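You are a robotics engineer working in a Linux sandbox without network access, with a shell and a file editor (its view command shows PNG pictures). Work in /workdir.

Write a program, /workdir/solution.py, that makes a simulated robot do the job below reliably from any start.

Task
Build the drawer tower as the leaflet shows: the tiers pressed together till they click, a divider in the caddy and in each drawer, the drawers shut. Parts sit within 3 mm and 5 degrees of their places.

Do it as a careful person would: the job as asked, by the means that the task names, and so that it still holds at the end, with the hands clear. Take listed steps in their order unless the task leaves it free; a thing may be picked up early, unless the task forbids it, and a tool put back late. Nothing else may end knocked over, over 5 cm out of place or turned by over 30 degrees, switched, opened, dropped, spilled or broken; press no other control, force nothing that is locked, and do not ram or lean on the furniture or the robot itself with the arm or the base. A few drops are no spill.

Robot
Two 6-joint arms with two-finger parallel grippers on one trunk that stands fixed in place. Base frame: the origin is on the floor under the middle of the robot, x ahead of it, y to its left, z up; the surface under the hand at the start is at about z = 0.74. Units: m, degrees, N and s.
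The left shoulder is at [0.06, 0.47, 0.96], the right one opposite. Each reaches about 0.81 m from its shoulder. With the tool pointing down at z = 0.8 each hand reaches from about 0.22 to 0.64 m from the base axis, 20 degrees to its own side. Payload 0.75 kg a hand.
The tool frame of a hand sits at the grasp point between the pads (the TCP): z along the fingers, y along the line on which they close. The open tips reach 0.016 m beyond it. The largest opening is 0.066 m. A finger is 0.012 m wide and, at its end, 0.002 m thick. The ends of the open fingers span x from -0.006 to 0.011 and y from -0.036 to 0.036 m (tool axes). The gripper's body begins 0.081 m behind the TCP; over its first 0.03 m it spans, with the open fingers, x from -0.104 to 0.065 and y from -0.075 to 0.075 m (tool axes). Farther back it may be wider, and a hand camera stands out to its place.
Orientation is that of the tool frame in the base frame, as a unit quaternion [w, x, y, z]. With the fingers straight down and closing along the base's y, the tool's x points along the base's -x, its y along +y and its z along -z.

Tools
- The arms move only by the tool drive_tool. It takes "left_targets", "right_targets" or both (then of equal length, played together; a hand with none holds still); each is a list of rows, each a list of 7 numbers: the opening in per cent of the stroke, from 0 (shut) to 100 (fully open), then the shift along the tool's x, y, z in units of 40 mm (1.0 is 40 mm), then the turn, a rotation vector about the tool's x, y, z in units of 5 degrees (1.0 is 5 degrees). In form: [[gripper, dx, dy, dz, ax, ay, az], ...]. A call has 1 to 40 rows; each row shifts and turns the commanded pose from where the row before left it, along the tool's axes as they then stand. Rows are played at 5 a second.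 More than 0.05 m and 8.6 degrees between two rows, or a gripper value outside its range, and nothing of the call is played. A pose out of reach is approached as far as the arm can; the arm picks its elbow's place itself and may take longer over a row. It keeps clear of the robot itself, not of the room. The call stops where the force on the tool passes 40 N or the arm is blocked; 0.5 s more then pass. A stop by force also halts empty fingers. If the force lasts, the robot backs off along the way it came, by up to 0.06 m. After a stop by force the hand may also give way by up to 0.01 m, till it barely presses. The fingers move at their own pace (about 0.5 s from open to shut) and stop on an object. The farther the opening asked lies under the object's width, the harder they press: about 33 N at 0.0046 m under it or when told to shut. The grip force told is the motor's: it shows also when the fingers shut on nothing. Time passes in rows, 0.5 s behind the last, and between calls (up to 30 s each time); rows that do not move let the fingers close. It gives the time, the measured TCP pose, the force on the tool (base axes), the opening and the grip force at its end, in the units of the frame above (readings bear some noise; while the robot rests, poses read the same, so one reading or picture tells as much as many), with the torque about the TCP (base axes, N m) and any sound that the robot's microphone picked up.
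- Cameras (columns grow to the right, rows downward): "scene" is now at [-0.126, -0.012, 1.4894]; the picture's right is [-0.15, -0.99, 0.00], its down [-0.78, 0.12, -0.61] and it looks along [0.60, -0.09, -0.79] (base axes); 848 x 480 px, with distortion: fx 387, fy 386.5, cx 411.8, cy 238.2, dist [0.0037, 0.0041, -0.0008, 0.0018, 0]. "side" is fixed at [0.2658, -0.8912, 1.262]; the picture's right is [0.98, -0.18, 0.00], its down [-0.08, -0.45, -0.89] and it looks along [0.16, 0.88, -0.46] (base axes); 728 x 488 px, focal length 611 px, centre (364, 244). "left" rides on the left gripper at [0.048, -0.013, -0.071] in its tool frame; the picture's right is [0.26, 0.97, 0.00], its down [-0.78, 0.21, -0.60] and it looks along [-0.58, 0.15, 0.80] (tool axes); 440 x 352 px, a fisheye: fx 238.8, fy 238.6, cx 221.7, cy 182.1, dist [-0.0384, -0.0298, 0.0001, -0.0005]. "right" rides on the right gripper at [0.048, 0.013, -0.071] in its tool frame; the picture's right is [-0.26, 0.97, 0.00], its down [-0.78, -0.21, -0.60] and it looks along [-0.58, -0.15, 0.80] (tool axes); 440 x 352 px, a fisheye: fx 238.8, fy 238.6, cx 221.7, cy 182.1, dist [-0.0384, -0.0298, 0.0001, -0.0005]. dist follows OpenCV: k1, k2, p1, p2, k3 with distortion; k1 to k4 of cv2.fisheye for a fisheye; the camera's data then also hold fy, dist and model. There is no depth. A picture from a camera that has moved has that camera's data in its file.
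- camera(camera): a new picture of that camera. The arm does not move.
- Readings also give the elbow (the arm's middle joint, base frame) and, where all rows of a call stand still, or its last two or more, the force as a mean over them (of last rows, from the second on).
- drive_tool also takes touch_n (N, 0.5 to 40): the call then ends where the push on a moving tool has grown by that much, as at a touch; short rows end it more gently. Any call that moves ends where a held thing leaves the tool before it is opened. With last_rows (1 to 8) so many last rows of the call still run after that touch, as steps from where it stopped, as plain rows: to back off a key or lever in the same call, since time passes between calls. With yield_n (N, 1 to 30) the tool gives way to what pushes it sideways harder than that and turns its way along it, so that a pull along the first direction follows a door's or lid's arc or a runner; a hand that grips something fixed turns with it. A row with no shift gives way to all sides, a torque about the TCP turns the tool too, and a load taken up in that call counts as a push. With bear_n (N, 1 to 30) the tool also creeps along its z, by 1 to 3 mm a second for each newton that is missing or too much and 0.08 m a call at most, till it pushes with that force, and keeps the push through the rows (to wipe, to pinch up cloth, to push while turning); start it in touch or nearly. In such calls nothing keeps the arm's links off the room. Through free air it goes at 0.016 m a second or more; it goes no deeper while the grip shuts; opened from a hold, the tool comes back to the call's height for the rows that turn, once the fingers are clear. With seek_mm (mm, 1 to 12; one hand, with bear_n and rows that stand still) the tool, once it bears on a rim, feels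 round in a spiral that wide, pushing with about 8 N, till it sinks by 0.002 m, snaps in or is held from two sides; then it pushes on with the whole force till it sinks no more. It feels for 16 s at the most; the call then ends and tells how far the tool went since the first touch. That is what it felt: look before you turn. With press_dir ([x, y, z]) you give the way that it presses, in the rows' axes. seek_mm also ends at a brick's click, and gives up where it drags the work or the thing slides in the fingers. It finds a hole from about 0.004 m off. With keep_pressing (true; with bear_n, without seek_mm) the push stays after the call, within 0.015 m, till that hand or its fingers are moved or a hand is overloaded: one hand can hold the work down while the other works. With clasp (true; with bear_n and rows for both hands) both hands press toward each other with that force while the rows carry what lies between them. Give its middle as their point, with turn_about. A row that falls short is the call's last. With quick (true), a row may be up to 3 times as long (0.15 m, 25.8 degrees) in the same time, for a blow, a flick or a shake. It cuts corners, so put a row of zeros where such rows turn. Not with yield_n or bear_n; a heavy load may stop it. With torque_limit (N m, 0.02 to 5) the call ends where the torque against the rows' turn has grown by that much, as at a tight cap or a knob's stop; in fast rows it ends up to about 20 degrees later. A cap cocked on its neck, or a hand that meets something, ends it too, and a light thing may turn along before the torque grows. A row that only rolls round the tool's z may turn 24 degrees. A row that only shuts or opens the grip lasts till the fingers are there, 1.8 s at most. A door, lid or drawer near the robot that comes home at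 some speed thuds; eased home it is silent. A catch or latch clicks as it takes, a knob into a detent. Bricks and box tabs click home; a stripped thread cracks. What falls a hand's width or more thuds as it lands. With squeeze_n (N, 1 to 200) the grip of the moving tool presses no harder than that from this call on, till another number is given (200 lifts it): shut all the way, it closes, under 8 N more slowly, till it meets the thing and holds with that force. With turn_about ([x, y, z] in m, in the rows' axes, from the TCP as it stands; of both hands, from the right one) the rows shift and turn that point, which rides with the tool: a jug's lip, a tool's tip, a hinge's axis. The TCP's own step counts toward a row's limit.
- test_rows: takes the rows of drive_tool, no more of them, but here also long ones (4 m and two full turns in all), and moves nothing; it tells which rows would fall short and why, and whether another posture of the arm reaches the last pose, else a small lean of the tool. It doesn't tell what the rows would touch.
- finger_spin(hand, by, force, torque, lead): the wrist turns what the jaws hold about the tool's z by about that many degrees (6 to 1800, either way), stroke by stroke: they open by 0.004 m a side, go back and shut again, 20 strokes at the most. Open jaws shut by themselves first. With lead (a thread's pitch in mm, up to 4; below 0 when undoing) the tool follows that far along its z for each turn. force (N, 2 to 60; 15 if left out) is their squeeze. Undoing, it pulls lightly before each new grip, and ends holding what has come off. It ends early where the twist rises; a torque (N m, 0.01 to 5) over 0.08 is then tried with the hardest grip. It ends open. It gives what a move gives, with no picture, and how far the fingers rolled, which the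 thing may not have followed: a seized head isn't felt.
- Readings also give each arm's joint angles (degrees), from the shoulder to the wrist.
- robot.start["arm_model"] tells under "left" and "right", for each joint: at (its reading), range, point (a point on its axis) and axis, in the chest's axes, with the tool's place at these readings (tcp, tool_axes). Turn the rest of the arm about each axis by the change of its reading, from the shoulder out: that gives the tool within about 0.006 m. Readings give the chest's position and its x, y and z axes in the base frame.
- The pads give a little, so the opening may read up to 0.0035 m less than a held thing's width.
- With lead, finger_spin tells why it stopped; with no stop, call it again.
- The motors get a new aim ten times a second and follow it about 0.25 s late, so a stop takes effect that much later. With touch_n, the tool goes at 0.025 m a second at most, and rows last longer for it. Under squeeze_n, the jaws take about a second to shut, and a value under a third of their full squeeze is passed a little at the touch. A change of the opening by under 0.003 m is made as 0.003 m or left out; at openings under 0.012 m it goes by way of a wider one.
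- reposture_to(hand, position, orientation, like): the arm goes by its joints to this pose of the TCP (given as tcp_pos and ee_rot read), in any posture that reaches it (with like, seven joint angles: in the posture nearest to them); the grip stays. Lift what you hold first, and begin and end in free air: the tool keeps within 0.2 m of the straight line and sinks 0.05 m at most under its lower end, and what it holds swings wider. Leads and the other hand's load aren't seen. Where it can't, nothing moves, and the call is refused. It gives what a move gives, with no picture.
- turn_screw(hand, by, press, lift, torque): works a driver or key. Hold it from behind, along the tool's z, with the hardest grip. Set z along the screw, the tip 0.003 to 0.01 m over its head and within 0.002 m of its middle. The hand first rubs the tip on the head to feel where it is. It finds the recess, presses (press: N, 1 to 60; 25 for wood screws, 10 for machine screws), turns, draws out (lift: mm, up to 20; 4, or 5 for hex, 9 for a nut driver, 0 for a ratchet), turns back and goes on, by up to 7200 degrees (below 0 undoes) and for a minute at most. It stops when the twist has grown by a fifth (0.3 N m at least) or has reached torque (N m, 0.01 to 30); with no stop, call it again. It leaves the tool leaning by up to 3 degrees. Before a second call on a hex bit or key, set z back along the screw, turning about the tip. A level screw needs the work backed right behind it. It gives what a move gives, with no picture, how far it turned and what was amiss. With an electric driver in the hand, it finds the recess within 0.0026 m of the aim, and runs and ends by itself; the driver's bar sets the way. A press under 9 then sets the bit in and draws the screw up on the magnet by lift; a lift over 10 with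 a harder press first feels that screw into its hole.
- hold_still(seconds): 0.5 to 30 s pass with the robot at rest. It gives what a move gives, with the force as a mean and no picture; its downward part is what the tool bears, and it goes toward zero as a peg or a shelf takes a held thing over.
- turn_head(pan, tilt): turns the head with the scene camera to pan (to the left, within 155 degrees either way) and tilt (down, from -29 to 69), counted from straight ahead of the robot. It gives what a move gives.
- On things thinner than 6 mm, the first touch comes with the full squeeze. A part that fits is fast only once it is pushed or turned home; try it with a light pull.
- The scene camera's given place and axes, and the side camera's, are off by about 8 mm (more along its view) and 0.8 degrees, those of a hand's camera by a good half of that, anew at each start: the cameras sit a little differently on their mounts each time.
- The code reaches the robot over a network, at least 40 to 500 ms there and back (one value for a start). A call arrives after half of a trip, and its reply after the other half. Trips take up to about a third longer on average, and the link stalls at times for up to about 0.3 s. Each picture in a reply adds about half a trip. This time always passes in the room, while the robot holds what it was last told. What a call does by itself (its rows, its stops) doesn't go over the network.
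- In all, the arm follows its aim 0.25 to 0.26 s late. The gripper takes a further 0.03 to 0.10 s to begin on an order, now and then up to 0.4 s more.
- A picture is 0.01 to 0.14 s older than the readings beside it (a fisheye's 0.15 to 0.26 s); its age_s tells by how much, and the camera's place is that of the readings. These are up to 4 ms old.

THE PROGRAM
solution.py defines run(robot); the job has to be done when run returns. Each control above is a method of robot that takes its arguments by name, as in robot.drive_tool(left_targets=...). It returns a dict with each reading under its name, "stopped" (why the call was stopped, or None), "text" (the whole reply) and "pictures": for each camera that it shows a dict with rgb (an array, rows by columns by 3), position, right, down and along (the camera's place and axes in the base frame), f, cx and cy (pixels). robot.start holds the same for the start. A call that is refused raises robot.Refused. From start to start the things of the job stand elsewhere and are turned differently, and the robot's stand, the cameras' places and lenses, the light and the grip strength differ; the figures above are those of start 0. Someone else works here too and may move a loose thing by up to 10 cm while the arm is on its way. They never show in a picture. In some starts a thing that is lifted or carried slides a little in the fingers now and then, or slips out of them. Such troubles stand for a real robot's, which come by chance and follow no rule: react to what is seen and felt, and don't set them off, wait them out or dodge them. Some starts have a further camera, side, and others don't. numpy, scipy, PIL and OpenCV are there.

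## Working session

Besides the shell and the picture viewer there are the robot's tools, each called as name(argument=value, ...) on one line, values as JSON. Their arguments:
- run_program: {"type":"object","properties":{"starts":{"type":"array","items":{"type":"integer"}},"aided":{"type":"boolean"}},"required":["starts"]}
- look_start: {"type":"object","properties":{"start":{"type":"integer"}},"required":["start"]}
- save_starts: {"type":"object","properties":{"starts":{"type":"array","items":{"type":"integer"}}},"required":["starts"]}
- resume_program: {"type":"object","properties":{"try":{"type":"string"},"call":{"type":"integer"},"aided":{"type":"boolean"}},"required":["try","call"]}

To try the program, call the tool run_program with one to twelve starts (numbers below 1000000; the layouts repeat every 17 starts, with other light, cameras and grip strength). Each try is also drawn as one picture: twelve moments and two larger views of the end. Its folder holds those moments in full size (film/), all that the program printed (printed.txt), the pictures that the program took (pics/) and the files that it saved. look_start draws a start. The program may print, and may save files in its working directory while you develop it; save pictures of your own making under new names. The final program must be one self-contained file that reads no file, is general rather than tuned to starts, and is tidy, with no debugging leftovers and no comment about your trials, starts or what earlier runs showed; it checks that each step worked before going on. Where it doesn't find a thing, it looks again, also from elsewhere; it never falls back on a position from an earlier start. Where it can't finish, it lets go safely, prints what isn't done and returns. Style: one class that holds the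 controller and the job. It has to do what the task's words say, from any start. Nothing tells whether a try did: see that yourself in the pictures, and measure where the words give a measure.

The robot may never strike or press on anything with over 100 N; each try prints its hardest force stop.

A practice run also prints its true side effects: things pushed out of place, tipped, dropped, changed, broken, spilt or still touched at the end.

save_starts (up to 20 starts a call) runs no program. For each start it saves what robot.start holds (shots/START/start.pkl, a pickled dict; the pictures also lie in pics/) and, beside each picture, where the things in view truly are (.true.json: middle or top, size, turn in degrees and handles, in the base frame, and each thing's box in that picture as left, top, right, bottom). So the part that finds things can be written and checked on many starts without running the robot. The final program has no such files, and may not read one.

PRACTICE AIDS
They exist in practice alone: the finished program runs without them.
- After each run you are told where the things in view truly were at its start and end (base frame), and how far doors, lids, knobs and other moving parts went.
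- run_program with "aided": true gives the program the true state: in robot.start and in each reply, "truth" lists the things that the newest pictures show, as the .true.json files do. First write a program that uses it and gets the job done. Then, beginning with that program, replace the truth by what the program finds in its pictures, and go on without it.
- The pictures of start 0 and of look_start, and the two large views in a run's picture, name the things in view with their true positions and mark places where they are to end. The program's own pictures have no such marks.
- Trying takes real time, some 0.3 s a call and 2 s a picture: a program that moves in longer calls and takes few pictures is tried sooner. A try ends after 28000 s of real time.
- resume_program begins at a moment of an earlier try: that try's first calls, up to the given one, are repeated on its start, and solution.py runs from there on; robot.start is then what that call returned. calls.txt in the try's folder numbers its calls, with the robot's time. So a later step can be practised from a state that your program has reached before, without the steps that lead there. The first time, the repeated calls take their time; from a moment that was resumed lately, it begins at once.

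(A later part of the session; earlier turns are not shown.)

```bash
cd /workdir; cat dev/src/6_job.py
```

```text
    # ------------------------------------------------------------ the leaflet's steps

    def find_parts(self):
        """Calibrates the hands' cameras, and finds the board and all parts."""
        for hand in HANDS:
            if not self.calibrate(hand, prepare(self.robot.start['pictures'][hand])):
                self.calibrate(hand, self.snap(hand))
        self.robot.turn_head(pan=0, tilt=50)
        for pic in self.overviews():
            if 'board' not in self.nodes:
                self.add('board', None, find_board(pic, self.place(pic.camera)), spread([30, 30, 1.5], [0.1, 0.1, 3]))
                self.assume('board', pic.camera, self.place('board', pic.camera), spread([5, 5, 1e3], [1e3, 1e3, 1]))
            self.survey(pic)
            missing = [sort for sort, count in PARTS.items() if len(self.parts(sort)) < count]
            if not missing:
                break
        else:
            raise RuntimeError(f'a {missing[0]} is nowhere to be found')
        for name in sorted(self.loose(), key=lambda name: -abs(self.centre(name)[1])):
            if not self.nodes[name].sure or self.nodes[name].lead < CLEAR_LEAD:
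                self.inspect(name)

    def blockers(self, site, prints):
        """The things on the tower's site and in the drawers' lane, but for one drawer that can be the first in."""
        on_site, in_lane = ([name for name, points in prints.items() if self.within(points, site, *zone)]
                            for zone in (SITE, LANE))
        spare = [name for name in in_lane if self.nodes[name].sort == 'drawer' and name not in on_site][:1]
        return [name for name in dict.fromkeys(on_site + in_lane) if name not in spare]

    def choose_site(self):
        """A place for the tower that both arms reach well, its front to the left, with little to clear away."""
        prints = self.footprints(set(self.parts()) - {BASE})
        sites = []
        for x, y, a in itertools.product(np.arange(0.27, 0.47, 0.015), np.arange(-0.12, 0.121, 0.015), range(150, 211, 10)):
            T = self.level(x, y, a * DEG, PLUG)
            if self.on_board(T, 0.075):
                blockers = self.blockers(T, prints)
                if all(self.nodes[self.root(name)].sort != 'holder' for name in blockers):
                    reach = sum((max(0, np.linalg.norm((x, y) - SHOULDER[hand][:2]) - 0.53) / 0.04)**2 for hand in HANDS)
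                    sites.append((len(blockers) + reach + ((a - 180) / 25)**2, T))
        if not sites:
            raise RuntimeError('there is no place for the tower')
        return min(sites, key=lambda site: site[0])[1]

    def clear(self, names, *zones):
        """Moves boxes off the site and these zones, each to where the hand that needs it later can take it."""
        for name in names:
            hand, use = ('left', shift(0, -OUT, FLOOR)) if 'drawer' in name else ('right', shift(z=2 * TIER))
            self.relocate(name, self.grips_for(name, [self.site @ use], (hand,)), zones)

    def clear_site(self):
        for name in filter(None, map(self.held, HANDS)):
            self.set_down(name)
        self.clear(self.blockers(self.site, self.footprints(set(self.loose()) - {BASE})), (self.site, LANE))

    def found_tower(self):
        """Stands the lowest casing where both arms can work on it."""
        if self.site is None:
            self.home = self.site = self.choose_site()
        self.clear_site()
        self.fetch(BASE, [self.site])
        self.put(BASE, self.site)

    def drawer_in(self, casing):
        return self.held(casing, 'drawer') or self.held(casing, 'shut drawer')

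    def add_drawer(self, casing):
        if not self.drawer_in(casing):
            self.fit_drawer(casing)
        self.shut(casing)

    def add_divider(self, tier):
        box = self.drawer_in(tier) or tier
        if not self.held(box):
            self.fit_divider(box)
        if box != tier:
            self.shut(tier)

    def add_tier(self, name, lower):
        if not self.clicked(name):
            self.stack(name, lower)
        if not self.clicked(name):
            self.press(name)
        self.assume(name, lower, shift(z=TIER), spread([0.3, 0.3, 1e3], [1e3, 1e3, 0.2]))
        self.add(name, lower, shift(z=TIER), spread(0.3, 0.2), name)
        self.loosen(BASE, self.sliding(BASE, 3, 2))

    def clicked(self, name):
        """Tells whether all joints of the tower up to this tier have been heard to click."""
        return self.clicks >= TIERS.index(name)

    def fit_drawer(self, casing):
        """Slides a drawer into a casing, most of the way."""
        name = self.held('left', 'drawer')
        if name is None:
            self.clear_site()
            prints = self.footprints(self.loose('drawer'))
            name = min(prints, key=lambda n: (not self.within(prints[n], self.site, *LANE),
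                                              np.linalg.norm(self.centre(n) - self.site[:3, 3])))
        entry, deep = shift(0, -OUT, FLOOR + 5 * MM), shift(0, -AJAR, FLOOR + 0.5 * MM)
        self.fetch(name, [self.place(casing) @ T for T in (entry, deep)], ('left',))
        tolerance = spread([0.7, 2, 1.1], [0.7, 0.8, 0.5])
        poses = [shift(0, -6 * MM, 20 * MM) @ entry, entry, shift(y=32 * MM) @ entry]
        self.bring(name, casing, poses, ((0, -0.06, 0.025), -90, 55, 0.165))
        for x, z in ((0, 0), (0, 2), (1.2, 0), (-1.2, 0)):
            start = shift(x * MM, 0, z * MM) @ entry
            self.align(name, casing, shift(0, -4 * MM, 4 * MM) @ start, spread([1, 2, 1.5], 1))
            self.align(name, casing, start, tolerance)
            self.creep(name, self.place(casing) @ shift(y=14 * MM) @ start, tolerance, 5 * MM)
            self.glide(name, self.place(casing) @ shift(x * MM, 32 * MM, -6.5 * MM) @ entry, 3 * MM)
            self.touched(name, casing)
            if self.observe(name, casing)[1, 3] > 21 * MM - OUT:
                break
            self.glide(name, self.place(casing) @ shift(0, -6 * MM, 6 * MM) @ entry, 5 * MM)
            self.touched(name, casing)
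            self.observe(name, casing)
        else:
            raise RuntimeError(f'the {name} does not go into the {casing}')
        self.spectate(name, casing, [poses[-1], deep, shift(z=50 * MM) @ deep], ((0, -0.02, 0.025), -90, 45, 0.2))
        for T in (shift(y=-48 * MM) @ deep, deep):
            self.glide(name, self.place(casing) @ T, 4 * MM)
            self.touched(name, casing)
            if self.observe(name, casing)[1, 3] < T[1, 3] - 15 * MM:
                raise RuntimeError(f'the {name} sticks in the {casing}')
        self.release(name, casing, FLOOR)

    def shut(self, casing):
        """Shuts a drawer by pinching its front to the casing's crossbar; a tower that has strayed is drawn back by it."""
        name = self.drawer_in(casing)
        choices = [Record(hand=hand, hold=shift(x * MM, -57.8 * MM, 29 * MM) @ turn('z', flip * DEG) @ turn('y', lean * DEG)
                          @ DOWN @ pose(p=-TIP), cost=(lean / 30)**2 + (hand == 'right'))
                   for hand, x, flip, lean in itertools.product(HANDS, (-19, 19), (0, 180), (0, -15, 15, -30, 30))]
        reached = [(c.cost + 0.3 * np.linalg.norm(q - self.arms[c.hand].q), c) for c in choices
                   for q in [self.posture(c.hand, self.place(casing) @ c.hold)] if leeway(q) > 5 * DEG]
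        if not reached:
            raise RuntimeError(f'the front of the {name} is out of reach')
        choice = min(reached, key=lambda pair: pair[0])[1]
        hand, ajar = choice.hand, np.clip(self.place(name, casing)[1, 3], -40 * MM, 0)
        over = self.place(casing) @ shift(y=ajar / 2) @ choice.hold
        self.park(OTHER[hand])
        self.travel(hand, self.posture(hand, over @ shift(z=-40 * MM)), min(STROKE, 32 * MM - ajar))
        self.glide(hand, over)
        self.glide(hand, self.place(casing) @ choice.hold, 3 * MM, grip=26 * MM)
        self.settle(hand, self.place(casing) @ choice.hold, spread([3, 1, 2.5], [2, 2, 1]))
        opening = self.set_grip(hand, 0, 5)
        strayed = gap(self.place(BASE), self.home) * [1, 1, 0, 0, 0, 1]
        if 2 * MM < opening < 7 * MM and (abs(strayed) > spread(22, 10)).any():
            self.glide(hand, nudge(self.place(BASE), strayed) @ self.place(hand, BASE), 3 * MM)
            self.nodes[BASE].T = nudge(self.nodes[BASE].T, strayed)
            self.loosen(BASE, self.sliding(BASE, 4, 3))
        self.set_grip(hand, RELEASE_OPEN + 4 * MM)
        self.withdraw(hand)
        self.loosen(BASE, self.sliding(BASE, 1.5, 1.5))
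        if opening > 7 * MM:
            raise RuntimeError(f'the {name} does not shut')
        self.add(name, casing, shift(0, -1 * MM, FLOOR), spread(0.2, 0.15), 'shut drawer')

    def take_divider(self, name, ways):
        """Takes a divider so that it can go one of these ways, having made room if it needs drawing out lengthwise."""
        wanted = [grip for way in ways for grip in self.grips_for(name, way)]
        options = self.usable(name, self.place(name), wanted, True, 40)
        if options and not options[0].askew:
            return self.pick(name, [grip for grip in wanted if not grip.askew])
        zone = self.way_out(name)
        prints = self.footprints(box for box in self.loose() if box != BASE and 'divider' not in box)
        self.clear([box for box, points in prints.items() if self.within(points, zone, *WAY_OUT)], (zone, WAY_OUT))
        if self.in_slot(name) > 26 * MM:
            way = np.array([np.sign(zone[:3, 0] @ self.place(name)[:3, 0]), 0, 0])
            length, _, height = self.nodes[name].kind.high
            self.prod(name, [0, 0, height - 3 * MM] - length * way, way, self.in_slot(name) - 14 * MM)
        self.pick(name, wanted)

    def fit_divider(self, box):
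        """Lowers a divider into the slots of a drawer or the caddy."""
        sort = 'yellow divider' if box == 'caddy' else 'purple divider'
        y, ribs_top, rim = SLOT[self.nodes[box].sort]
        ways = [[shift(0, y, z) @ turn('z', flip) for z in (rim + 18 * MM, ribs_top + 5 * MM, FLOOR)] for flip in (0, np.pi)]
        name = self.held('left', sort) or self.held('right', sort)
        if name is None:
            name = min(self.loose(sort), key=lambda name: self.centre(name)[0])
            self.take_divider(name, [[self.place(box) @ T for T in way] for way in ways])
        hand = self.nodes[name].parent

        def handiness(way):
            q = self.posture(hand, self.place(box) @ way[-1] @ self.place(hand, name))
            return min(leeway(q), 10 * DEG) - 0.02 * abs(q[5])

        poses = max(ways, key=handiness)
        _, hover, seat = poses
        self.bring(name, box, poses, ((0, y, ribs_top), -90 if hand == 'left' else 90, 50, 0.165), True)
        tolerance = spread([0.7, 0.7, 1.5], [1.5, 1, 0.6])
        ahead = MM if hand == 'left' else -MM
        for x, y in ((0, 0), (0, 0), (1, -1), (-1, 1), (1, 1), (-1, -1)):
            start = shift(x * MM, (y - 2.5) * ahead) @ hover
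            self.align(name, box, shift(z=rim - ribs_top) @ start, 1.5 * tolerance, True)
            self.align(name, box, start, tolerance, True)
            self.creep(name, self.place(box) @ shift(z=-2.5 * MM) @ start, tolerance)
            for depth in (9.5, 14):
                self.glide(name, self.place(box) @ shift(0, 4.5 * ahead, -depth * MM) @ start, 2 * MM)
            self.touched(name, box)
            ends = apply(self.observe(name, box, True), [[-0.04, 0, 0], [0.04, 0, 0]])
            if ends[:, 2].max() < ribs_top - 2.5 * MM:
                break
            self.glide(name, shift(z=rim - ribs_top + 22 * MM) @ self.place(name))
            self.touched(name, box)
            self.observe(name, box, True)
        else:
            raise RuntimeError(f'the {name} does not go into its slots')
        self.glide(name, self.place(box) @ shift(z=-2 * MM) @ seat, 3 * MM)
        self.release(name, box, FLOOR)
        self.add(name, box, seat, spread(0.2, 0.15), sort)
        self.loosen(BASE, self.sliding(BASE, 2, 2))
        self.expect(OTHER[hand], box)

    def stack(self, name, lower):
        """Sets a casing or the caddy on the tier below: the front edge of its plug goes in first and finds the crossbar."""
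        def hung(back, up, tilt):
            edge = shift(0, -HALF_DEPTH, -PLUG)
            return shift(0, back * MM, TIER + up * MM) @ edge @ turn('x', tilt * DEG) @ inv(edge)

        poses, tolerance = [hung(7.5, 38, 3), hung(7.5, 19, 3), hung(0, 0, 0)], spread([0.6, 1, 1.5], [1, 0.8, 0.6])
        self.fetch(name, [self.place(lower) @ T for T in poses[1:]], ('right',))
        self.park('right')
        self.bring(name, lower, poses, ((0, 0, TIER + 30 * MM), 90, 50, 0.19))
        self.align(name, lower, hung(7.5, 26, 3), 1.5 * tolerance)
        self.align(name, lower, poses[1], tolerance)
        self.creep(name, self.place(lower) @ hung(7.5, 7, 3), tolerance)
        for way in ((7.5, 0.5, 3), (-2, -1, 3), (-2.5, -3, 0)):
            self.glide(name, self.place(lower) @ hung(*way), 2 * MM)
        self.release(name, lower, TIER + 1 * MM)
        self.add(name, lower, shift(z=TIER + 1 * MM), spread([1, 1, 2], [2, 2, 1]), name)
        self.nodes[BASE].T = self.nodes[BASE].T @ shift(y=-4 * MM)
        self.loosen(BASE, self.sliding(BASE, 4, 2))
        self.attach(name, 'board')
        seen = self.measure(self.snap('left'), name, stray=self.sliding(name, 6, 5))
        if not seen or (abs(gap(poses[-1], self.place(name, lower))) > spread([5, 5, 5], [2, 2, 4])).any():
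            raise RuntimeError(f'the {name} sits on the rim of the {lower}')

    def press(self, name):
        """Presses on the middle of a tier's floor with shut fingers till it clicks."""
        T, hand = self.place(name), 'right'
        arm, away = self.arms[hand], np.arctan2(*(T[:2, 3] - SHOULDER[hand][:2])[::-1])
        spot = pose(p=apply(T, [0, -0.012 * (name == 'caddy'), FLOOR])) @ turn('z', away)
        for lean in (0, 10, 20, 30):
            tool = spot @ turn('y', -lean * DEG) @ DOWN @ pose(p=-TIP)
            if self.posture(hand, tool)[2] > 58 * DEG:
                break
        self.park(OTHER[hand])
        self.travel(hand, self.posture(hand, shift(z=80 * MM) @ tool), 0)
        self.glide(hand, shift(z=15 * MM) @ tool)
        self.creep(hand, shift(z=4 * MM) @ tool, spread([2, 2, 2.1], 3))
        felt = self.glide(hand, tool, 3 * MM)[f'{hand}_force']
        _, places, axes = chain(hand, arm.q)
        per_newton = np.cross(axes, apply(tool, TIP) - places) @ [0, 0, -1] / STIFFNESS
        asked = 0
        while not self.clicked(name) and np.linalg.norm(felt) < 34 and asked < 45:
            more = np.clip((34 - np.linalg.norm(felt)) / 3, 1.5, 5)
            felt = self.drive(hand, [arm.q + per_newton * more] * 2)[f'{hand}_force']
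            asked += more
        print('>>> press', asked, felt, gap(tool, self.place(hand)) / spread(1, 1))
        self.drive(hand, [arm.q - per_newton * asked * k / 6 for k in range(1, 7)])
        self.glide(hand, shift(z=80 * MM) @ self.place(hand))
        self.resync(hand)
        if not self.clicked(name):
            raise RuntimeError(f'the {name} does not click')

    def finish(self):
        """Pushes home the drawers, which the work above them has shaken, and checks that they are shut."""
        if not self.clicked(TIERS[-1]):
            self.press(TIERS[-1])
        self.drawers_ajar()
        for level in (2, 1, 0):
            self.prod(BASE, KNOB_FRONT + [0, 0, level * TIER], np.array([0, 1, 0]), 6 * MM)
        ajar = self.drawers_ajar()
        self.park()
        if ajar:
            raise RuntimeError(f'the {ajar[0]} is not shut')

    def drawers_ajar(self):
        """Looks at the tower's front from the side. Gives the drawers that stand out."""
        T, drawers = self.place(BASE), self.parts('shut drawer')
        self.watch('left', apply(T, [0, -0.04, 1.5 * TIER]), heading(T) + 140 * DEG, 35 * DEG, 0.19)
        pic = self.snap('left')
        self.see(pic, BASE)
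        out = {}
        for name in drawers:
            fit = self.fit(pic, [name], np.diag(spread([0, 4, 0], 0)**2))
            out[name] = -gap(self.place(name, pic.camera), fit.T)[1] if fit else 0
        print('>>> ajar', out)
        return [name for name in drawers if out[name] > 3 * MM]

    def get_clear(self):
        """Takes both hands out of any contact, and looks at what they hold."""
        for hand, arm in self.arms.items():
            self.resync(hand)
            name = self.held(hand)
            if name in TIERS[1:] and self.clicked(name):
                self.release(name, TIERS[TIERS.index(name) - 1], TIER)
                continue
            if not self.in_free_air(hand):
                if name is None:
                    self.set_grip(hand, max(arm.grip, RELEASE_OPEN))
                    self.withdraw(hand)
                    continue
                x, y, _ = self.place(name, BASE)[:3, 3]
                if self.nodes[name].sort == 'drawer' and abs(x) < 20 * MM and -OUT - 8 * MM < y < 0:
                    self.glide(name, self.place(name) @ shift(y=-OUT - 8 * MM - y), 5 * MM)
                self.glide(hand, shift(z=60 * MM) @ self.place(hand))
            if name:
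                self.loosen(name, self.sliding(name, 5, 8))
                self.measure(self.snap(hand), name)

    def attempt(self, step, *arguments):
        """Does a step, after a trouble anew from how things then stand. Gives whether it is done."""
        for again in range(TRIES):
            try:
                if again:
                    self.get_clear()
                if self.done:
                    self.review()
                if self.done > 1:
                    self.site = self.place(BASE)
                step(*arguments)
                return True
            except (RuntimeError, self.robot.Refused) as trouble:
                print(f'Trouble: {trouble}.')
                self.troubles += 1
                if self.site is not None and self.nodes[BASE].parent == 'board':
                    self.nodes[BASE].sure = False
        return False

    def let_go(self):
        """Sets down whatever the hands hold, and takes them away."""
        for _ in range(3):
            try:
                self.get_clear()
                for name in filter(None, map(self.held, HANDS)):
                    self.set_down(name)
                return self.park()
            except (RuntimeError, self.robot.Refused) as trouble:
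                print(f'Trouble: {trouble}.')

    def build(self):
        steps = [('finding the parts', self.find_parts), ('setting up the white casing', self.found_tower)]
        for lower, upper in zip(TIERS, TIERS[1:]):
            steps += [(f'the drawer in the {lower}', self.add_drawer, lower),
                      (f'the divider in the {lower}', self.add_divider, lower),
                      (f'the {upper} on the {lower}', self.add_tier, upper, lower)]
        steps += [('the divider in the caddy', self.add_divider, TIERS[-1]), ('shutting the drawers', self.finish)]
        while self.done < len(steps) and self.attempt(*steps[self.done][1:]):
            self.done += 1
        if self.done < len(steps):
            self.let_go()
            print('Not done: ' + ', '.join(step[0] for step in steps[self.done:]) + '.')


def run(robot):
    TowerBuilder(robot).build()
```

```bash
cd /workdir; cat dev/src/1_geometry.py; cat dev/debug.py; cat dev/show.sh dev/sum.sh; ls runs | tail -15
```

```text
"""Builds the drawer tower of the leaflet with two soft arms.

The head camera finds the parts and the hand cameras measure them by fitting their edges. A Kalman filter
joins these fits into one picture of the parts, the joints' offsets and the cameras' mounts. One arm brings a
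part to its place while the other watches, and every step is looked at before the next one begins.

Poses are 4 x 4 matrices in metres, and small steps are (shift, rotation vector) in the axes of the thing moved.
"""
import itertools
import time
from types import SimpleNamespace as Record

import cv2
import numpy as np
from scipy.ndimage import grey_dilation
from scipy.optimize import least_squares
from scipy.spatial.distance import cdist
from scipy.spatial.transform import Rotation
from scipy.special import erf

MM, DEG = 0.001, np.pi / 180
HANDS = ('left', 'right')
OTHER = {'left': 'right', 'right': 'left'}


# ---------------------------------------------------------------- poses

def pose(R=np.eye(3), p=(0, 0, 0)):
    T = np.eye(4)
    T[:3, :3], T[:3, 3] = R, p
    return T


def shift(x=0, y=0, z=0):
    return pose(p=(x, y, z))


def turn(axis, angle):
    """A turn about the x, y or z axis, in radians."""
    i, j = {'x': (1, 2), 'y': (2, 0), 'z': (0, 1)}[axis]
    T = np.eye(4)
    T[i, i] = T[j, j] = np.cos(angle)
    T[j, i], T[i, j] = np.sin(angle), -np.sin(angle)
    return T


def inv(T):
    return pose(T[:3, :3].T, -T[:3, :3].T @ T[:3, 3])


def apply(T, points):
    return np.asarray(points) @ T[:3, :3].T + T[:3, 3]


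def unit(v):
    return v / (np.linalg.norm(v, axis=-1, keepdims=True) + 1e-12)


def nudge(T, step):
    return T @ pose(cv2.Rodrigues(np.array(step[3:], float))[0], step[:3])


def gap(A, B):
    """The step that nudges A onto B."""
    D = inv(A) @ B
    return np.r_[D[:3, 3], Rotation.from_matrix(D[:3, :3]).as_rotvec()]


def adjoint(T):
    """Carries a small step from the axes of T to those in which T is given."""
    R, (x, y, z) = T[:3, :3], T[:3, 3]
    return np.block([[R, np.array([[0, -z, y], [z, 0, -x], [-y, x, 0]]) @ R], [np.zeros((3, 3)), R]])


def spread(mm, degrees):
    """Six amounts for a step, from one or three numbers each for the shift and the turn."""
    return np.r_[np.ones(3) * mm * MM, np.ones(3) * degrees * DEG]


def heading(T):
    return np.arctan2(T[1, 0], T[0, 0])


def lattice(low, high, pitch):
    """Points about a pitch apart that fill a rectangle in the plane z = 0."""
    return np.array(list(itertools.product(*(np.linspace(a, b, int((b - a) / pitch) + 2) for a, b in zip(low, high)), [0])))


# ---------------------------------------------------------------- the robot

SHOULDER = {'left': np.array([0.06, 0.47, 0.96]), 'right': np.array([0.06, -0.47, 0.96])}
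JOINT_SIGNS = {'left': np.array([-1, 1, 1, -1, 1, -1]), 'right': np.ones(6)}
LINKS = (('z', shift()), ('y', shift(0.06, 0, 0.3) @ turn('y', -np.pi / 2)), ('y', shift(0.3)),
         ('x', shift()), ('y', shift()), ('x', shift(0.1997) @ turn('y', np.pi / 2)))
LOWEST, HIGHEST = np.array([[-120, -80, 36, -150, 14, -170], [120, 66, 160, 150, 118, 170]]) * DEG
SAG = np.array([0, -0.33, 0.15, 0, -0.12, 0]) * DEG           # a joint's aim less its angle, without friction
SLACK = np.array([0.08, 0.72, 0.28, 0.21, 0.19, 0.18]) * DEG  # how far friction keeps a joint behind its aim
STIFFNESS = np.array([45, 280, 240, 10, 40, 10])              # N m for each radian between aim and angle
OFFSET = np.array([1, 1, 1, 2.2, 2.2, 2.2]) * DEG             # lasting error of a joint's reading
WANDER = np.array([0.2, 0.3, 0.3, 0.35, 0.35, 0.35]) * DEG    # the part of that error that changes with posture
STROKE = 66 * MM
TIP = np.array([4.5, 0, 15]) * MM
DOWN = turn('y', np.pi)


def chain(hand, q):
    """The tool's pose at the joint angles q, and each joint's place and axis."""
    T, places, axes = pose(p=SHOULDER[hand]), [], []
    for angle, (axis, link) in zip(q, LINKS):
        places.append(T[:3, 3])
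        axes.append(T[:3, 'xyz'.index(axis)])
        T = T @ turn(axis, angle) @ link
    return T, np.array(places), np.array(axes)


def joints(hand, T):
    """The joint angles that put the tool at T; beyond its reach the arm comes out stretched."""
    upper, bend = np.hypot(0.3, 0.06), np.arctan2(0.06, 0.3)
    w = (T @ inv(LINKS[5][1]))[:3, 3] - SHOULDER[hand]
    elbow = np.arccos(np.clip((w @ w - upper**2 - 0.3**2) / (2 * upper * 0.3), -1, 1))
    waist = np.arctan2(w[1], w[0])
    lift = np.arctan2(np.hypot(*w[:2]), w[2]) - np.arctan2(0.3 * np.sin(elbow), upper + 0.3 * np.cos(elbow)) - bend
    M = inv(turn('z', waist) @ turn('y', lift + elbow + bend - np.pi / 2)) @ T @ turn('y', -np.pi / 2)
    return np.array([waist, lift, elbow + bend, np.arctan2(M[1, 0], -M[2, 0]),
                     np.arccos(np.clip(M[0, 0], -1, 1)), np.arctan2(M[0, 1], M[0, 2])])


def leeway(q):
    """How far the posture is from the nearest limit of a joint."""
    return np.minimum(q - LOWEST, HIGHEST - q).min()


def finger_edge(back, front, outer):
    """A point on an edge of the finger on the +y side, so many mm back from its tip, with the jaws shut."""
    x = 9.2 + 0.223 * back if front else -0.185 * back
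    return np.array([x, outer * min(2.5 + 0.375 * back, 32), 15 - back]) * MM


FINGER = np.array([finger_edge(back, *edge) for back in (*range(0, 48, 6), *range(48, 97, 12))
                   for edge in itertools.product((0, 1), repeat=2)])
PALM = np.array([(x, y, z, 5) for x in (-25, 0, 25) for y in range(-72, 73, 24) for z in (-84, -110)]
                + [(x, y, -100, 20) for x in (-86, -60, -35) for y in (-15, 15)]
                + [(48, y, z, 18) for y in (-13, 13) for z in (-82, -100)]
                + [(x, 0, z, 40) for x in (-75, -35, 0) for z in (-130, -165)] + [(0, 0, -200, 45)]) * MM


def hand_spheres(opening):
    """Spheres (centre and radius) that stand for a hand, in its tool's axes."""
    finger = np.c_[FINGER + [0, opening / 2, 0], np.zeros(len(FINGER))]
    return np.vstack([finger, finger * [1, -1, 1, 1], PALM])


def arm_spheres(places):
    shoulder, elbow, wrist = places[1:4]
    return np.c_[np.vstack([np.linspace(shoulder, elbow, 6), np.linspace(elbow, wrist, 7)]), np.full(13, 0.05)]


# ---------------------------------------------------------------- the parts

FACES = np.array([[0, 1, 3, 2], [4, 6, 7, 5], [0, 4, 5, 1], [2, 3, 7, 6], [0, 2, 6, 4], [1, 5, 7, 3]])
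EDGES = [(*sorted(set(FACES[f]) & set(FACES[g])), f, g) for f in range(6) for g in range(f) if f // 2 != g // 2]


def block(x0, x1, y0, y1, z0, z1, z1_back=None):
    """The corners of a block given in mm; its top may slope up to the back."""
    corners = np.array(list(itertools.product(sorted((x0, x1)), (y0, y1), (z0, z1))), float)
    if z1_back is not None:
        corners[[3, 7], 2] = z1_back
    return corners * MM


def make_shape(blocks, plain=(), step=3 * MM):
    """A union of blocks with points along its edges; plain blocks hide what is behind them but give no edges."""
    corners = np.array([*blocks, *plain])
    quads = corners[:, FACES]
    normal = unit(np.cross(quads[:, :, 2] - quads[:, :, 0], quads[:, :, 3] - quads[:, :, 1]))
    offset = (normal * quads[:, :, 0]).sum(-1)
    rows = []
    for k, (a, b, f, g) in itertools.product(range(len(blocks)), EDGES):
        length = np.linalg.norm(corners[k, b] - corners[k, a])
        n = int(length / step + 0.3) if length > 1.5 * step else 0
        rows += [(k, a, b, f, g, (i + 0.5) / n) for i in range(n)]
    rows = np.array(rows)
    k, a, b, f, g = rows[:, :5].astype(int).T
    along = corners[k, b] - corners[k, a]
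    points, nf, ng = corners[k, a] + along * rows[:, 5:], normal[k, f], normal[k, g]
    past_f, past_g, across = ((np.einsum('kfi,ni->nkf', normal, points + 0.2 * MM * d) < offset + 1e-7).all(2).any(1)
                              for d in (nf - ng, ng - nf, nf + ng))
    concave = across & (past_f != past_g)
    keep = concave | ~(past_f | past_g | across)
    sides = np.stack([np.where(past_f[:, None], -nf, nf), np.where(past_g[:, None], -ng, ng)], 1)
    return Record(normal=normal, offset=offset, low=corners.min(1), high=corners.max(1), step=step,
                  points=points[keep], along=unit(along)[keep], sides=sides[keep], concave=concave[keep],
                  edge=(k * 64 + a * 8 + b)[keep], plate=len(corners) == 1)


def hides(shape, eye, points):
    """Tells for each point whether the shape stands between it and the eye."""
    rate = ((points - eye) @ shape.normal.reshape(-1, 3).T).reshape(len(points), *shape.offset.shape)
    t = (shape.offset - shape.normal @ eye - 0.05 * MM) / np.where(abs(rate) < 1e-12, 1e-12, rate)
    enter, leave = np.where(rate <= -1e-12, t, 0).max(2), np.where(rate > -1e-12, t, 1).min(2)
    return (enter < np.minimum(leave, 1)).any(1)


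def ribs(inside, y, top):
    return [block(s * inside, s * (inside - 4.5), y + a, y + a + 2.4, 2.5, top) for s in (-1, 1) for a in (-4.55, 2.15)]


def make_kind(blocks, extras, colour, walls):
    """A kind of part. Walls are (x, y, height of the rim in mm, heading of the wall in degrees) of good grips."""
    fine, coarse = make_shape(blocks, extras), make_shape([*blocks, *extras], step=7 * MM)
    return Record(fine=fine, coarse=coarse, low=fine.low.min(0), high=fine.high.max(0), colour=colour, walls=walls)


# Each part has its origin in the middle of its seat, with -y to its front and z up.
TIER, PLUG, FLOOR, HALF_DEPTH, HALF_HOLDER = 46 * MM, 5 * MM, 2.5 * MM, 58 * MM, 25.5 * MM
SEAT = [block(-46, 46, -58, 58, 0, 2.5), block(-42.8, 42.8, -54.8, 54.8, -5, 0)]
CASING = SEAT + [block(-46, -43.5, -58, 58, 2.5, 46), block(43.5, 46, -58, 58, 2.5, 46),
                 block(-43.5, 43.5, 55.5, 58, 2.5, 46), block(-43.5, 43.5, -58, -55, 40, 46)]
CADDY = SEAT + [block(-46, -43.5, -58, 58, 2.5, 36, 62), block(43.5, 46, -58, 58, 2.5, 36, 62),
                block(-43.5, 43.5, 55.5, 58, 2.5, 61.4, 62), block(-43.5, 43.5, -58, -55.5, 2.5, 36, 36.6)]
DRAWER = [block(-42, 42, -58, 53, 0, 2.5), block(-42, -40, -58, 53, 2.5, 34), block(40, 42, -58, 53, 2.5, 34),
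          block(-40, 40, 51, 53, 2.5, 34), block(-45, 45, -60.4, -58, 0, 40)]
KNOB = [block(-5.5, 5.5, -76.5, -68, 14.5, 25.5), block(-3, 3, -68, -60.4, 17, 23)]
KNOB_FRONT = np.array([0, -77.5, 22.5]) * MM  # of a shut drawer, in its casing's axes
CASING_WALLS = [(0, 56.75, 46, 0)] + [(x, y, 46, 90) for x in (-44.75, 44.75) for y in (0, -20, 20)]

# Colours are ranges of (log brightness, log red/green, log blue/green) against the grey of the board.
WHITE = ((0.18, 9), (-0.05, 0.09), (-0.09, 0.05))
KINDS = {
    'white casing': make_kind(CASING, [], WHITE, CASING_WALLS),
    'pink casing': make_kind(CASING, [], ((-0.5, 9), (0.28, 9), (-0.08, 0.2)), CASING_WALLS),
    'teal casing': make_kind(CASING, [], ((-9, 9), (-9, -0.18), (-0.2, 0.2)), CASING_WALLS),
    'caddy': make_kind(CADDY, ribs(43.5, 8, 42.5), WHITE,
                       [(0, 56.75, 62, 0), (0, -56.75, 36, 0)]
                       + [(x, y, 49 + 0.224 * y, 90) for x in (-44.75, 44.75) for y in (-18, 32)]),
    'drawer': make_kind(DRAWER, ribs(40, 1, 30.5) + KNOB, ((0.08, 9), (0.03, 0.17), (-0.26, -0.09)),
                        [(x, -59.2, 40, 0) for x in (-21, 21)] + [(0, 52, 34, 0)]
                        + [(x, y, 34, 90) for x in (-41, 41) for y in (-22, 24)]),
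    'shut drawer': make_kind(DRAWER[-1:], DRAWER[:-1] + ribs(40, 1, 30.5) + KNOB, None, []),
    'purple divider': make_kind([block(-38.5, 38.5, -1.5, 1.5, 0, 29)], [], ((-9, 0), (0.08, 9), (0.17, 9)),
                                [(x, 0, 29, 0) for x in (0, -10, 10)]),
    'yellow divider': make_kind([block(-42.5, 42.5, -1.5, 1.5, 0, 46)], [], ((-9, 9), (0, 0.3), (-9, -0.58)),
                                [(x, 0, 46, 0) for x in (0, -10, 10)]),
    'holder': make_kind([block(-25.5, 25.5, -9.5, 9.5, 2, 12)], [block(-44, 44, -3, 3, 0, 1.9)], None, []),
}
BOARD = np.array([0.37, 0.165])
BOARD_TOP, BOARD_THICKNESS = 0.753, 13 * MM


# ======== debugging layer (dev only)
import pickle, time, traceback, os, builtins
RESUME = None
OUTF = open('dbg.txt', 'w')
def print(*a, **k):
    builtins.print(*a, file=OUTF, flush=True)
    if str(a[0]).startswith(('Trouble', 'Not done')): builtins.print(LOG.calls, str(a[0])[:110])
np.set_printoptions(precision=2, suppress=True, linewidth=200)
KNAME = {id(k): n for n, k in KINDS.items()}
LOG = Record(pics=[], fits=[], calls=0, tag='', truth=None, moves=[], drives=[], t=0)
_locate, _prepare = locate, prepare
def show6(s): return np.round(s / spread(1, 1), 1)
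def prepare(data):
    pic = _prepare(data); pic.index = len(LOG.pics); LOG.pics.append(({**data, 'rgb': cv2.imencode('.jpg', np.asarray(data['rgb'], np.uint8), [cv2.IMWRITE_JPEG_QUALITY, 97, cv2.IMWRITE_JPEG_SAMPLING_FACTOR, cv2.IMWRITE_JPEG_SAMPLING_FACTOR_444])[1]}, LOG.truth)); return pic
def locate(pic, group, others, guesses, covariance):
    t = time.process_time(); fit = _locate(pic, group, others, guesses, covariance)
    LOG.fits.append(dict(pic=pic.index, group=[(KNAME[id(k)], T) for k, T in group], others=[(KNAME[id(k)], T) for k, T in others],
                         guesses=guesses, cov=covariance, T=fit and fit.T, score=fit and fit.score, size=fit and fit.size, tag=LOG.tag, secs=time.process_time() - t))
    return fit
class Spy:
    def __init__(s, robot): s._r = robot; s.start = robot.start; s.Refused = robot.Refused; LOG.truth = robot.start.get('truth')
    def __getattr__(s, name):
        def call(**k):
            r = getattr(s._r, name)(**k); LOG.calls += 1
            if name == 'camera': LOG.truth = r.get('truth')
            else:
                LOG.t = r.get('t'); LOG.moves.append((LOG.calls, name, k, {a: b for a, b in r.items() if a not in ('pictures', 'truth')}))
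                odd = [l for l in r['text'].split('\n') if l and not l.startswith(('left_', 'right_', 't:', 'chest', 'head pan', 'left joints allow', 'right joints allow', 'stops so far'))]
                if odd: print('   !!', LOG.calls, odd)
            return r
        return call
class Debug(TowerBuilder):
    def truth_error(s, name):
        node = s.nodes[name]; sort = node.sort
        if sort == 'holder': name = s.family(name)[-1]; node = s.nodes[name]; sort = node.sort
        if not LOG.truth or sort == 'holder': return ''
        things = LOG.truth['things'] if isinstance(LOG.truth, dict) else LOG.truth
        if isinstance(things, dict): things = [t for v in things.values() for t in (v['things'] if isinstance(v, dict) else v)]
        c = apply(s.place(name), {'drawer': [0, -.0118, .02], 'shut drawer': [0, -.0118, .02], 'caddy': [0, 0, .0285]}.get(sort, (node.kind.low + node.kind.high) / 2))
        near = [t for t in things if all(w in t['name'] for w in sort.replace('shut', '').split())]
        if not near: return ''
        t = min(near, key=lambda t: np.linalg.norm(c - t['centre'])); m = 180 if 'divider' in sort else 360
        s.terr = (c - t['centre']) * 1e3
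        return f"T {np.round((c - t['centre']) * 1e3, 1)} {(heading(s.place(name)) / DEG - t['yaw'] + m / 2) % m - m / 2:.1f} {np.arccos(min(1, s.place(name)[2, 2])) / DEG:.1f}/{t['tilt']}"
    def measure(s, pic, name, *a, **k):
        LOG.tag = name; n = len(LOG.fits); before = s.place(name, pic.camera); sd = np.sqrt(np.diag(s.doubt(name, pic.camera)))
        s.surprise = 0; ok = super().measure(pic, name, *a, **k)
        print(f"  c{LOG.calls} p{pic.index} f{n} {pic.camera[:5]} {name}: {'ok' if ok else 'NO'}", ' '.join(f"{f['score'] or 0:.2f}/{f['size'] or 0:.0f}" for f in LOG.fits[n:]),
              f's{s.surprise:.0f}', show6(gap(before, s.place(name, pic.camera))), 'sd', show6(sd), s.truth_error(name))
        return ok
    def orient(s, pic, name):
        before = s.nodes[name].lead; T = s.nodes[name].T; super().orient(pic, name)
        if s.nodes[name].lead != before: print(f"  lead {name} {s.nodes[name].lead:.2f}", 'flipped' * bool(abs(T - s.nodes[name].T).max() > 1))
    def drive(s, hand, path, *a, **k):
        arm = s.arms[hand]; before = arm.q, arm.way, arm.aim
        r = super().drive(hand, path, *a, **k)
        LOG.drives.append((LOG.calls, hand, *before, np.array(path), arm.q, arm.way, arm.aim)); return r
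    def observe(s, name, target, *a):
        T = super().observe(name, target, *a); e = []
        for n in (name, target if target in TIERS else s.nodes[target].parent):
            s.terr = None; s.truth_error(n); e.append(s.terr)
        print(f'> c{LOG.calls} rel', show6(gap(pose(), T @ (turn('z', np.pi) if T[0, 0] < 0 else pose()))), 'off', None if e[0] is None or e[1] is None else np.round((e[0] - e[1]) @ s.place(target)[:3, :3], 1))
        return T
    def checkpoint(s, tag):
        print(f'== {tag}: call {LOG.calls} t {LOG.t}')
        state = {k: v for k, v in s.__dict__.items() if k != 'robot' and not callable(v)}
        state['nodes'] = {k: Record(**{**vars(n), 'kind': None}) for k, n in s.nodes.items()}
        pickle.dump(state, open(f'state_{LOG.calls}.pkl', 'wb'))
    def restore(s, path):
        s.__dict__.update(pickle.load(open(path, 'rb')))
        for n in s.nodes.values(): n.kind = KINDS.get(n.sort)
def traced_method(name):
    def method(s, *a, **k):
        if name == 'attempt': s.checkpoint(f'{a[0].__name__} {list(a[1:])}')
        elif name == 'get_clear': s.checkpoint('get_clear')
        else: print(f'- c{LOG.calls} {name}', [x for x in a if isinstance(x, str)])
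        return getattr(TowerBuilder, name)(s, *a, **k)
    method.__name__ = name
    return method
STEPS = ('attempt', 'fit_drawer', 'fit_divider', 'stack', 'shut', 'press', 'get_clear', 'find', 'set_down')
for _n in STEPS + ('prod', 'draw_out', 'finish', 'inspect', 'pick', 'put', 'relocate', 'align', 'release', 'recover'):
    if hasattr(TowerBuilder, _n) and _n not in Debug.__dict__: setattr(Debug, _n, traced_method(_n))
def run(robot):
    t = time.process_time()
    if RESUME:
        b = Debug.__new__(Debug); b.robot = Spy(robot); b.restore(RESUME); LOG.calls = int(RESUME.split('_')[-1][:-4])
    else: b = Debug(Spy(robot))
    try: experiment(b)
    except Exception: print(traceback.format_exc()[-700:]); builtins.print(traceback.format_exc().splitlines()[-1])
    b.checkpoint('end'); print('cpu', time.process_time() - t, 'pics', len(LOG.pics))
    pickle.dump(LOG.__dict__, open('log.pkl', 'wb'))
def experiment(b): b.build()
#!/bin/bash
# show.sh RUN [from-pattern] -> compact dbg.txt
f=$(ls -d /workdir/runs/$1* | head -1)/dbg.txt; if [ -n "$2" ]; then sed -n "/$2/,\$p" $f; else cat $f; fi | sed -E 's/ sd \[[^]]*\]//; s/\[ +/[/g; s/ +/ /g; s/\. / /g; s/\.\]/]/g; s/-0 /0 /g; s/ (divider|casing)//g; s/holder of /H-/' | cut -c1-${W:-170}
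#!/bin/bash
# sum.sh RUN [from] -> only the notable lines
/workdir/dev/show.sh $1 "$2" | grep -E '^(==|>|Trouble|Not done|[A-Za-z]*Error|cpu)|NO |!!| s([3-9][0-9]|[0-9]{3,}) '
032_start29
032_start30
032_start32
033_start34
033_start35
033_start36
033_start38
033_start39
033_start40
033_start41
033_start43
033_start44
033_start45
033_start46
033_start48
```

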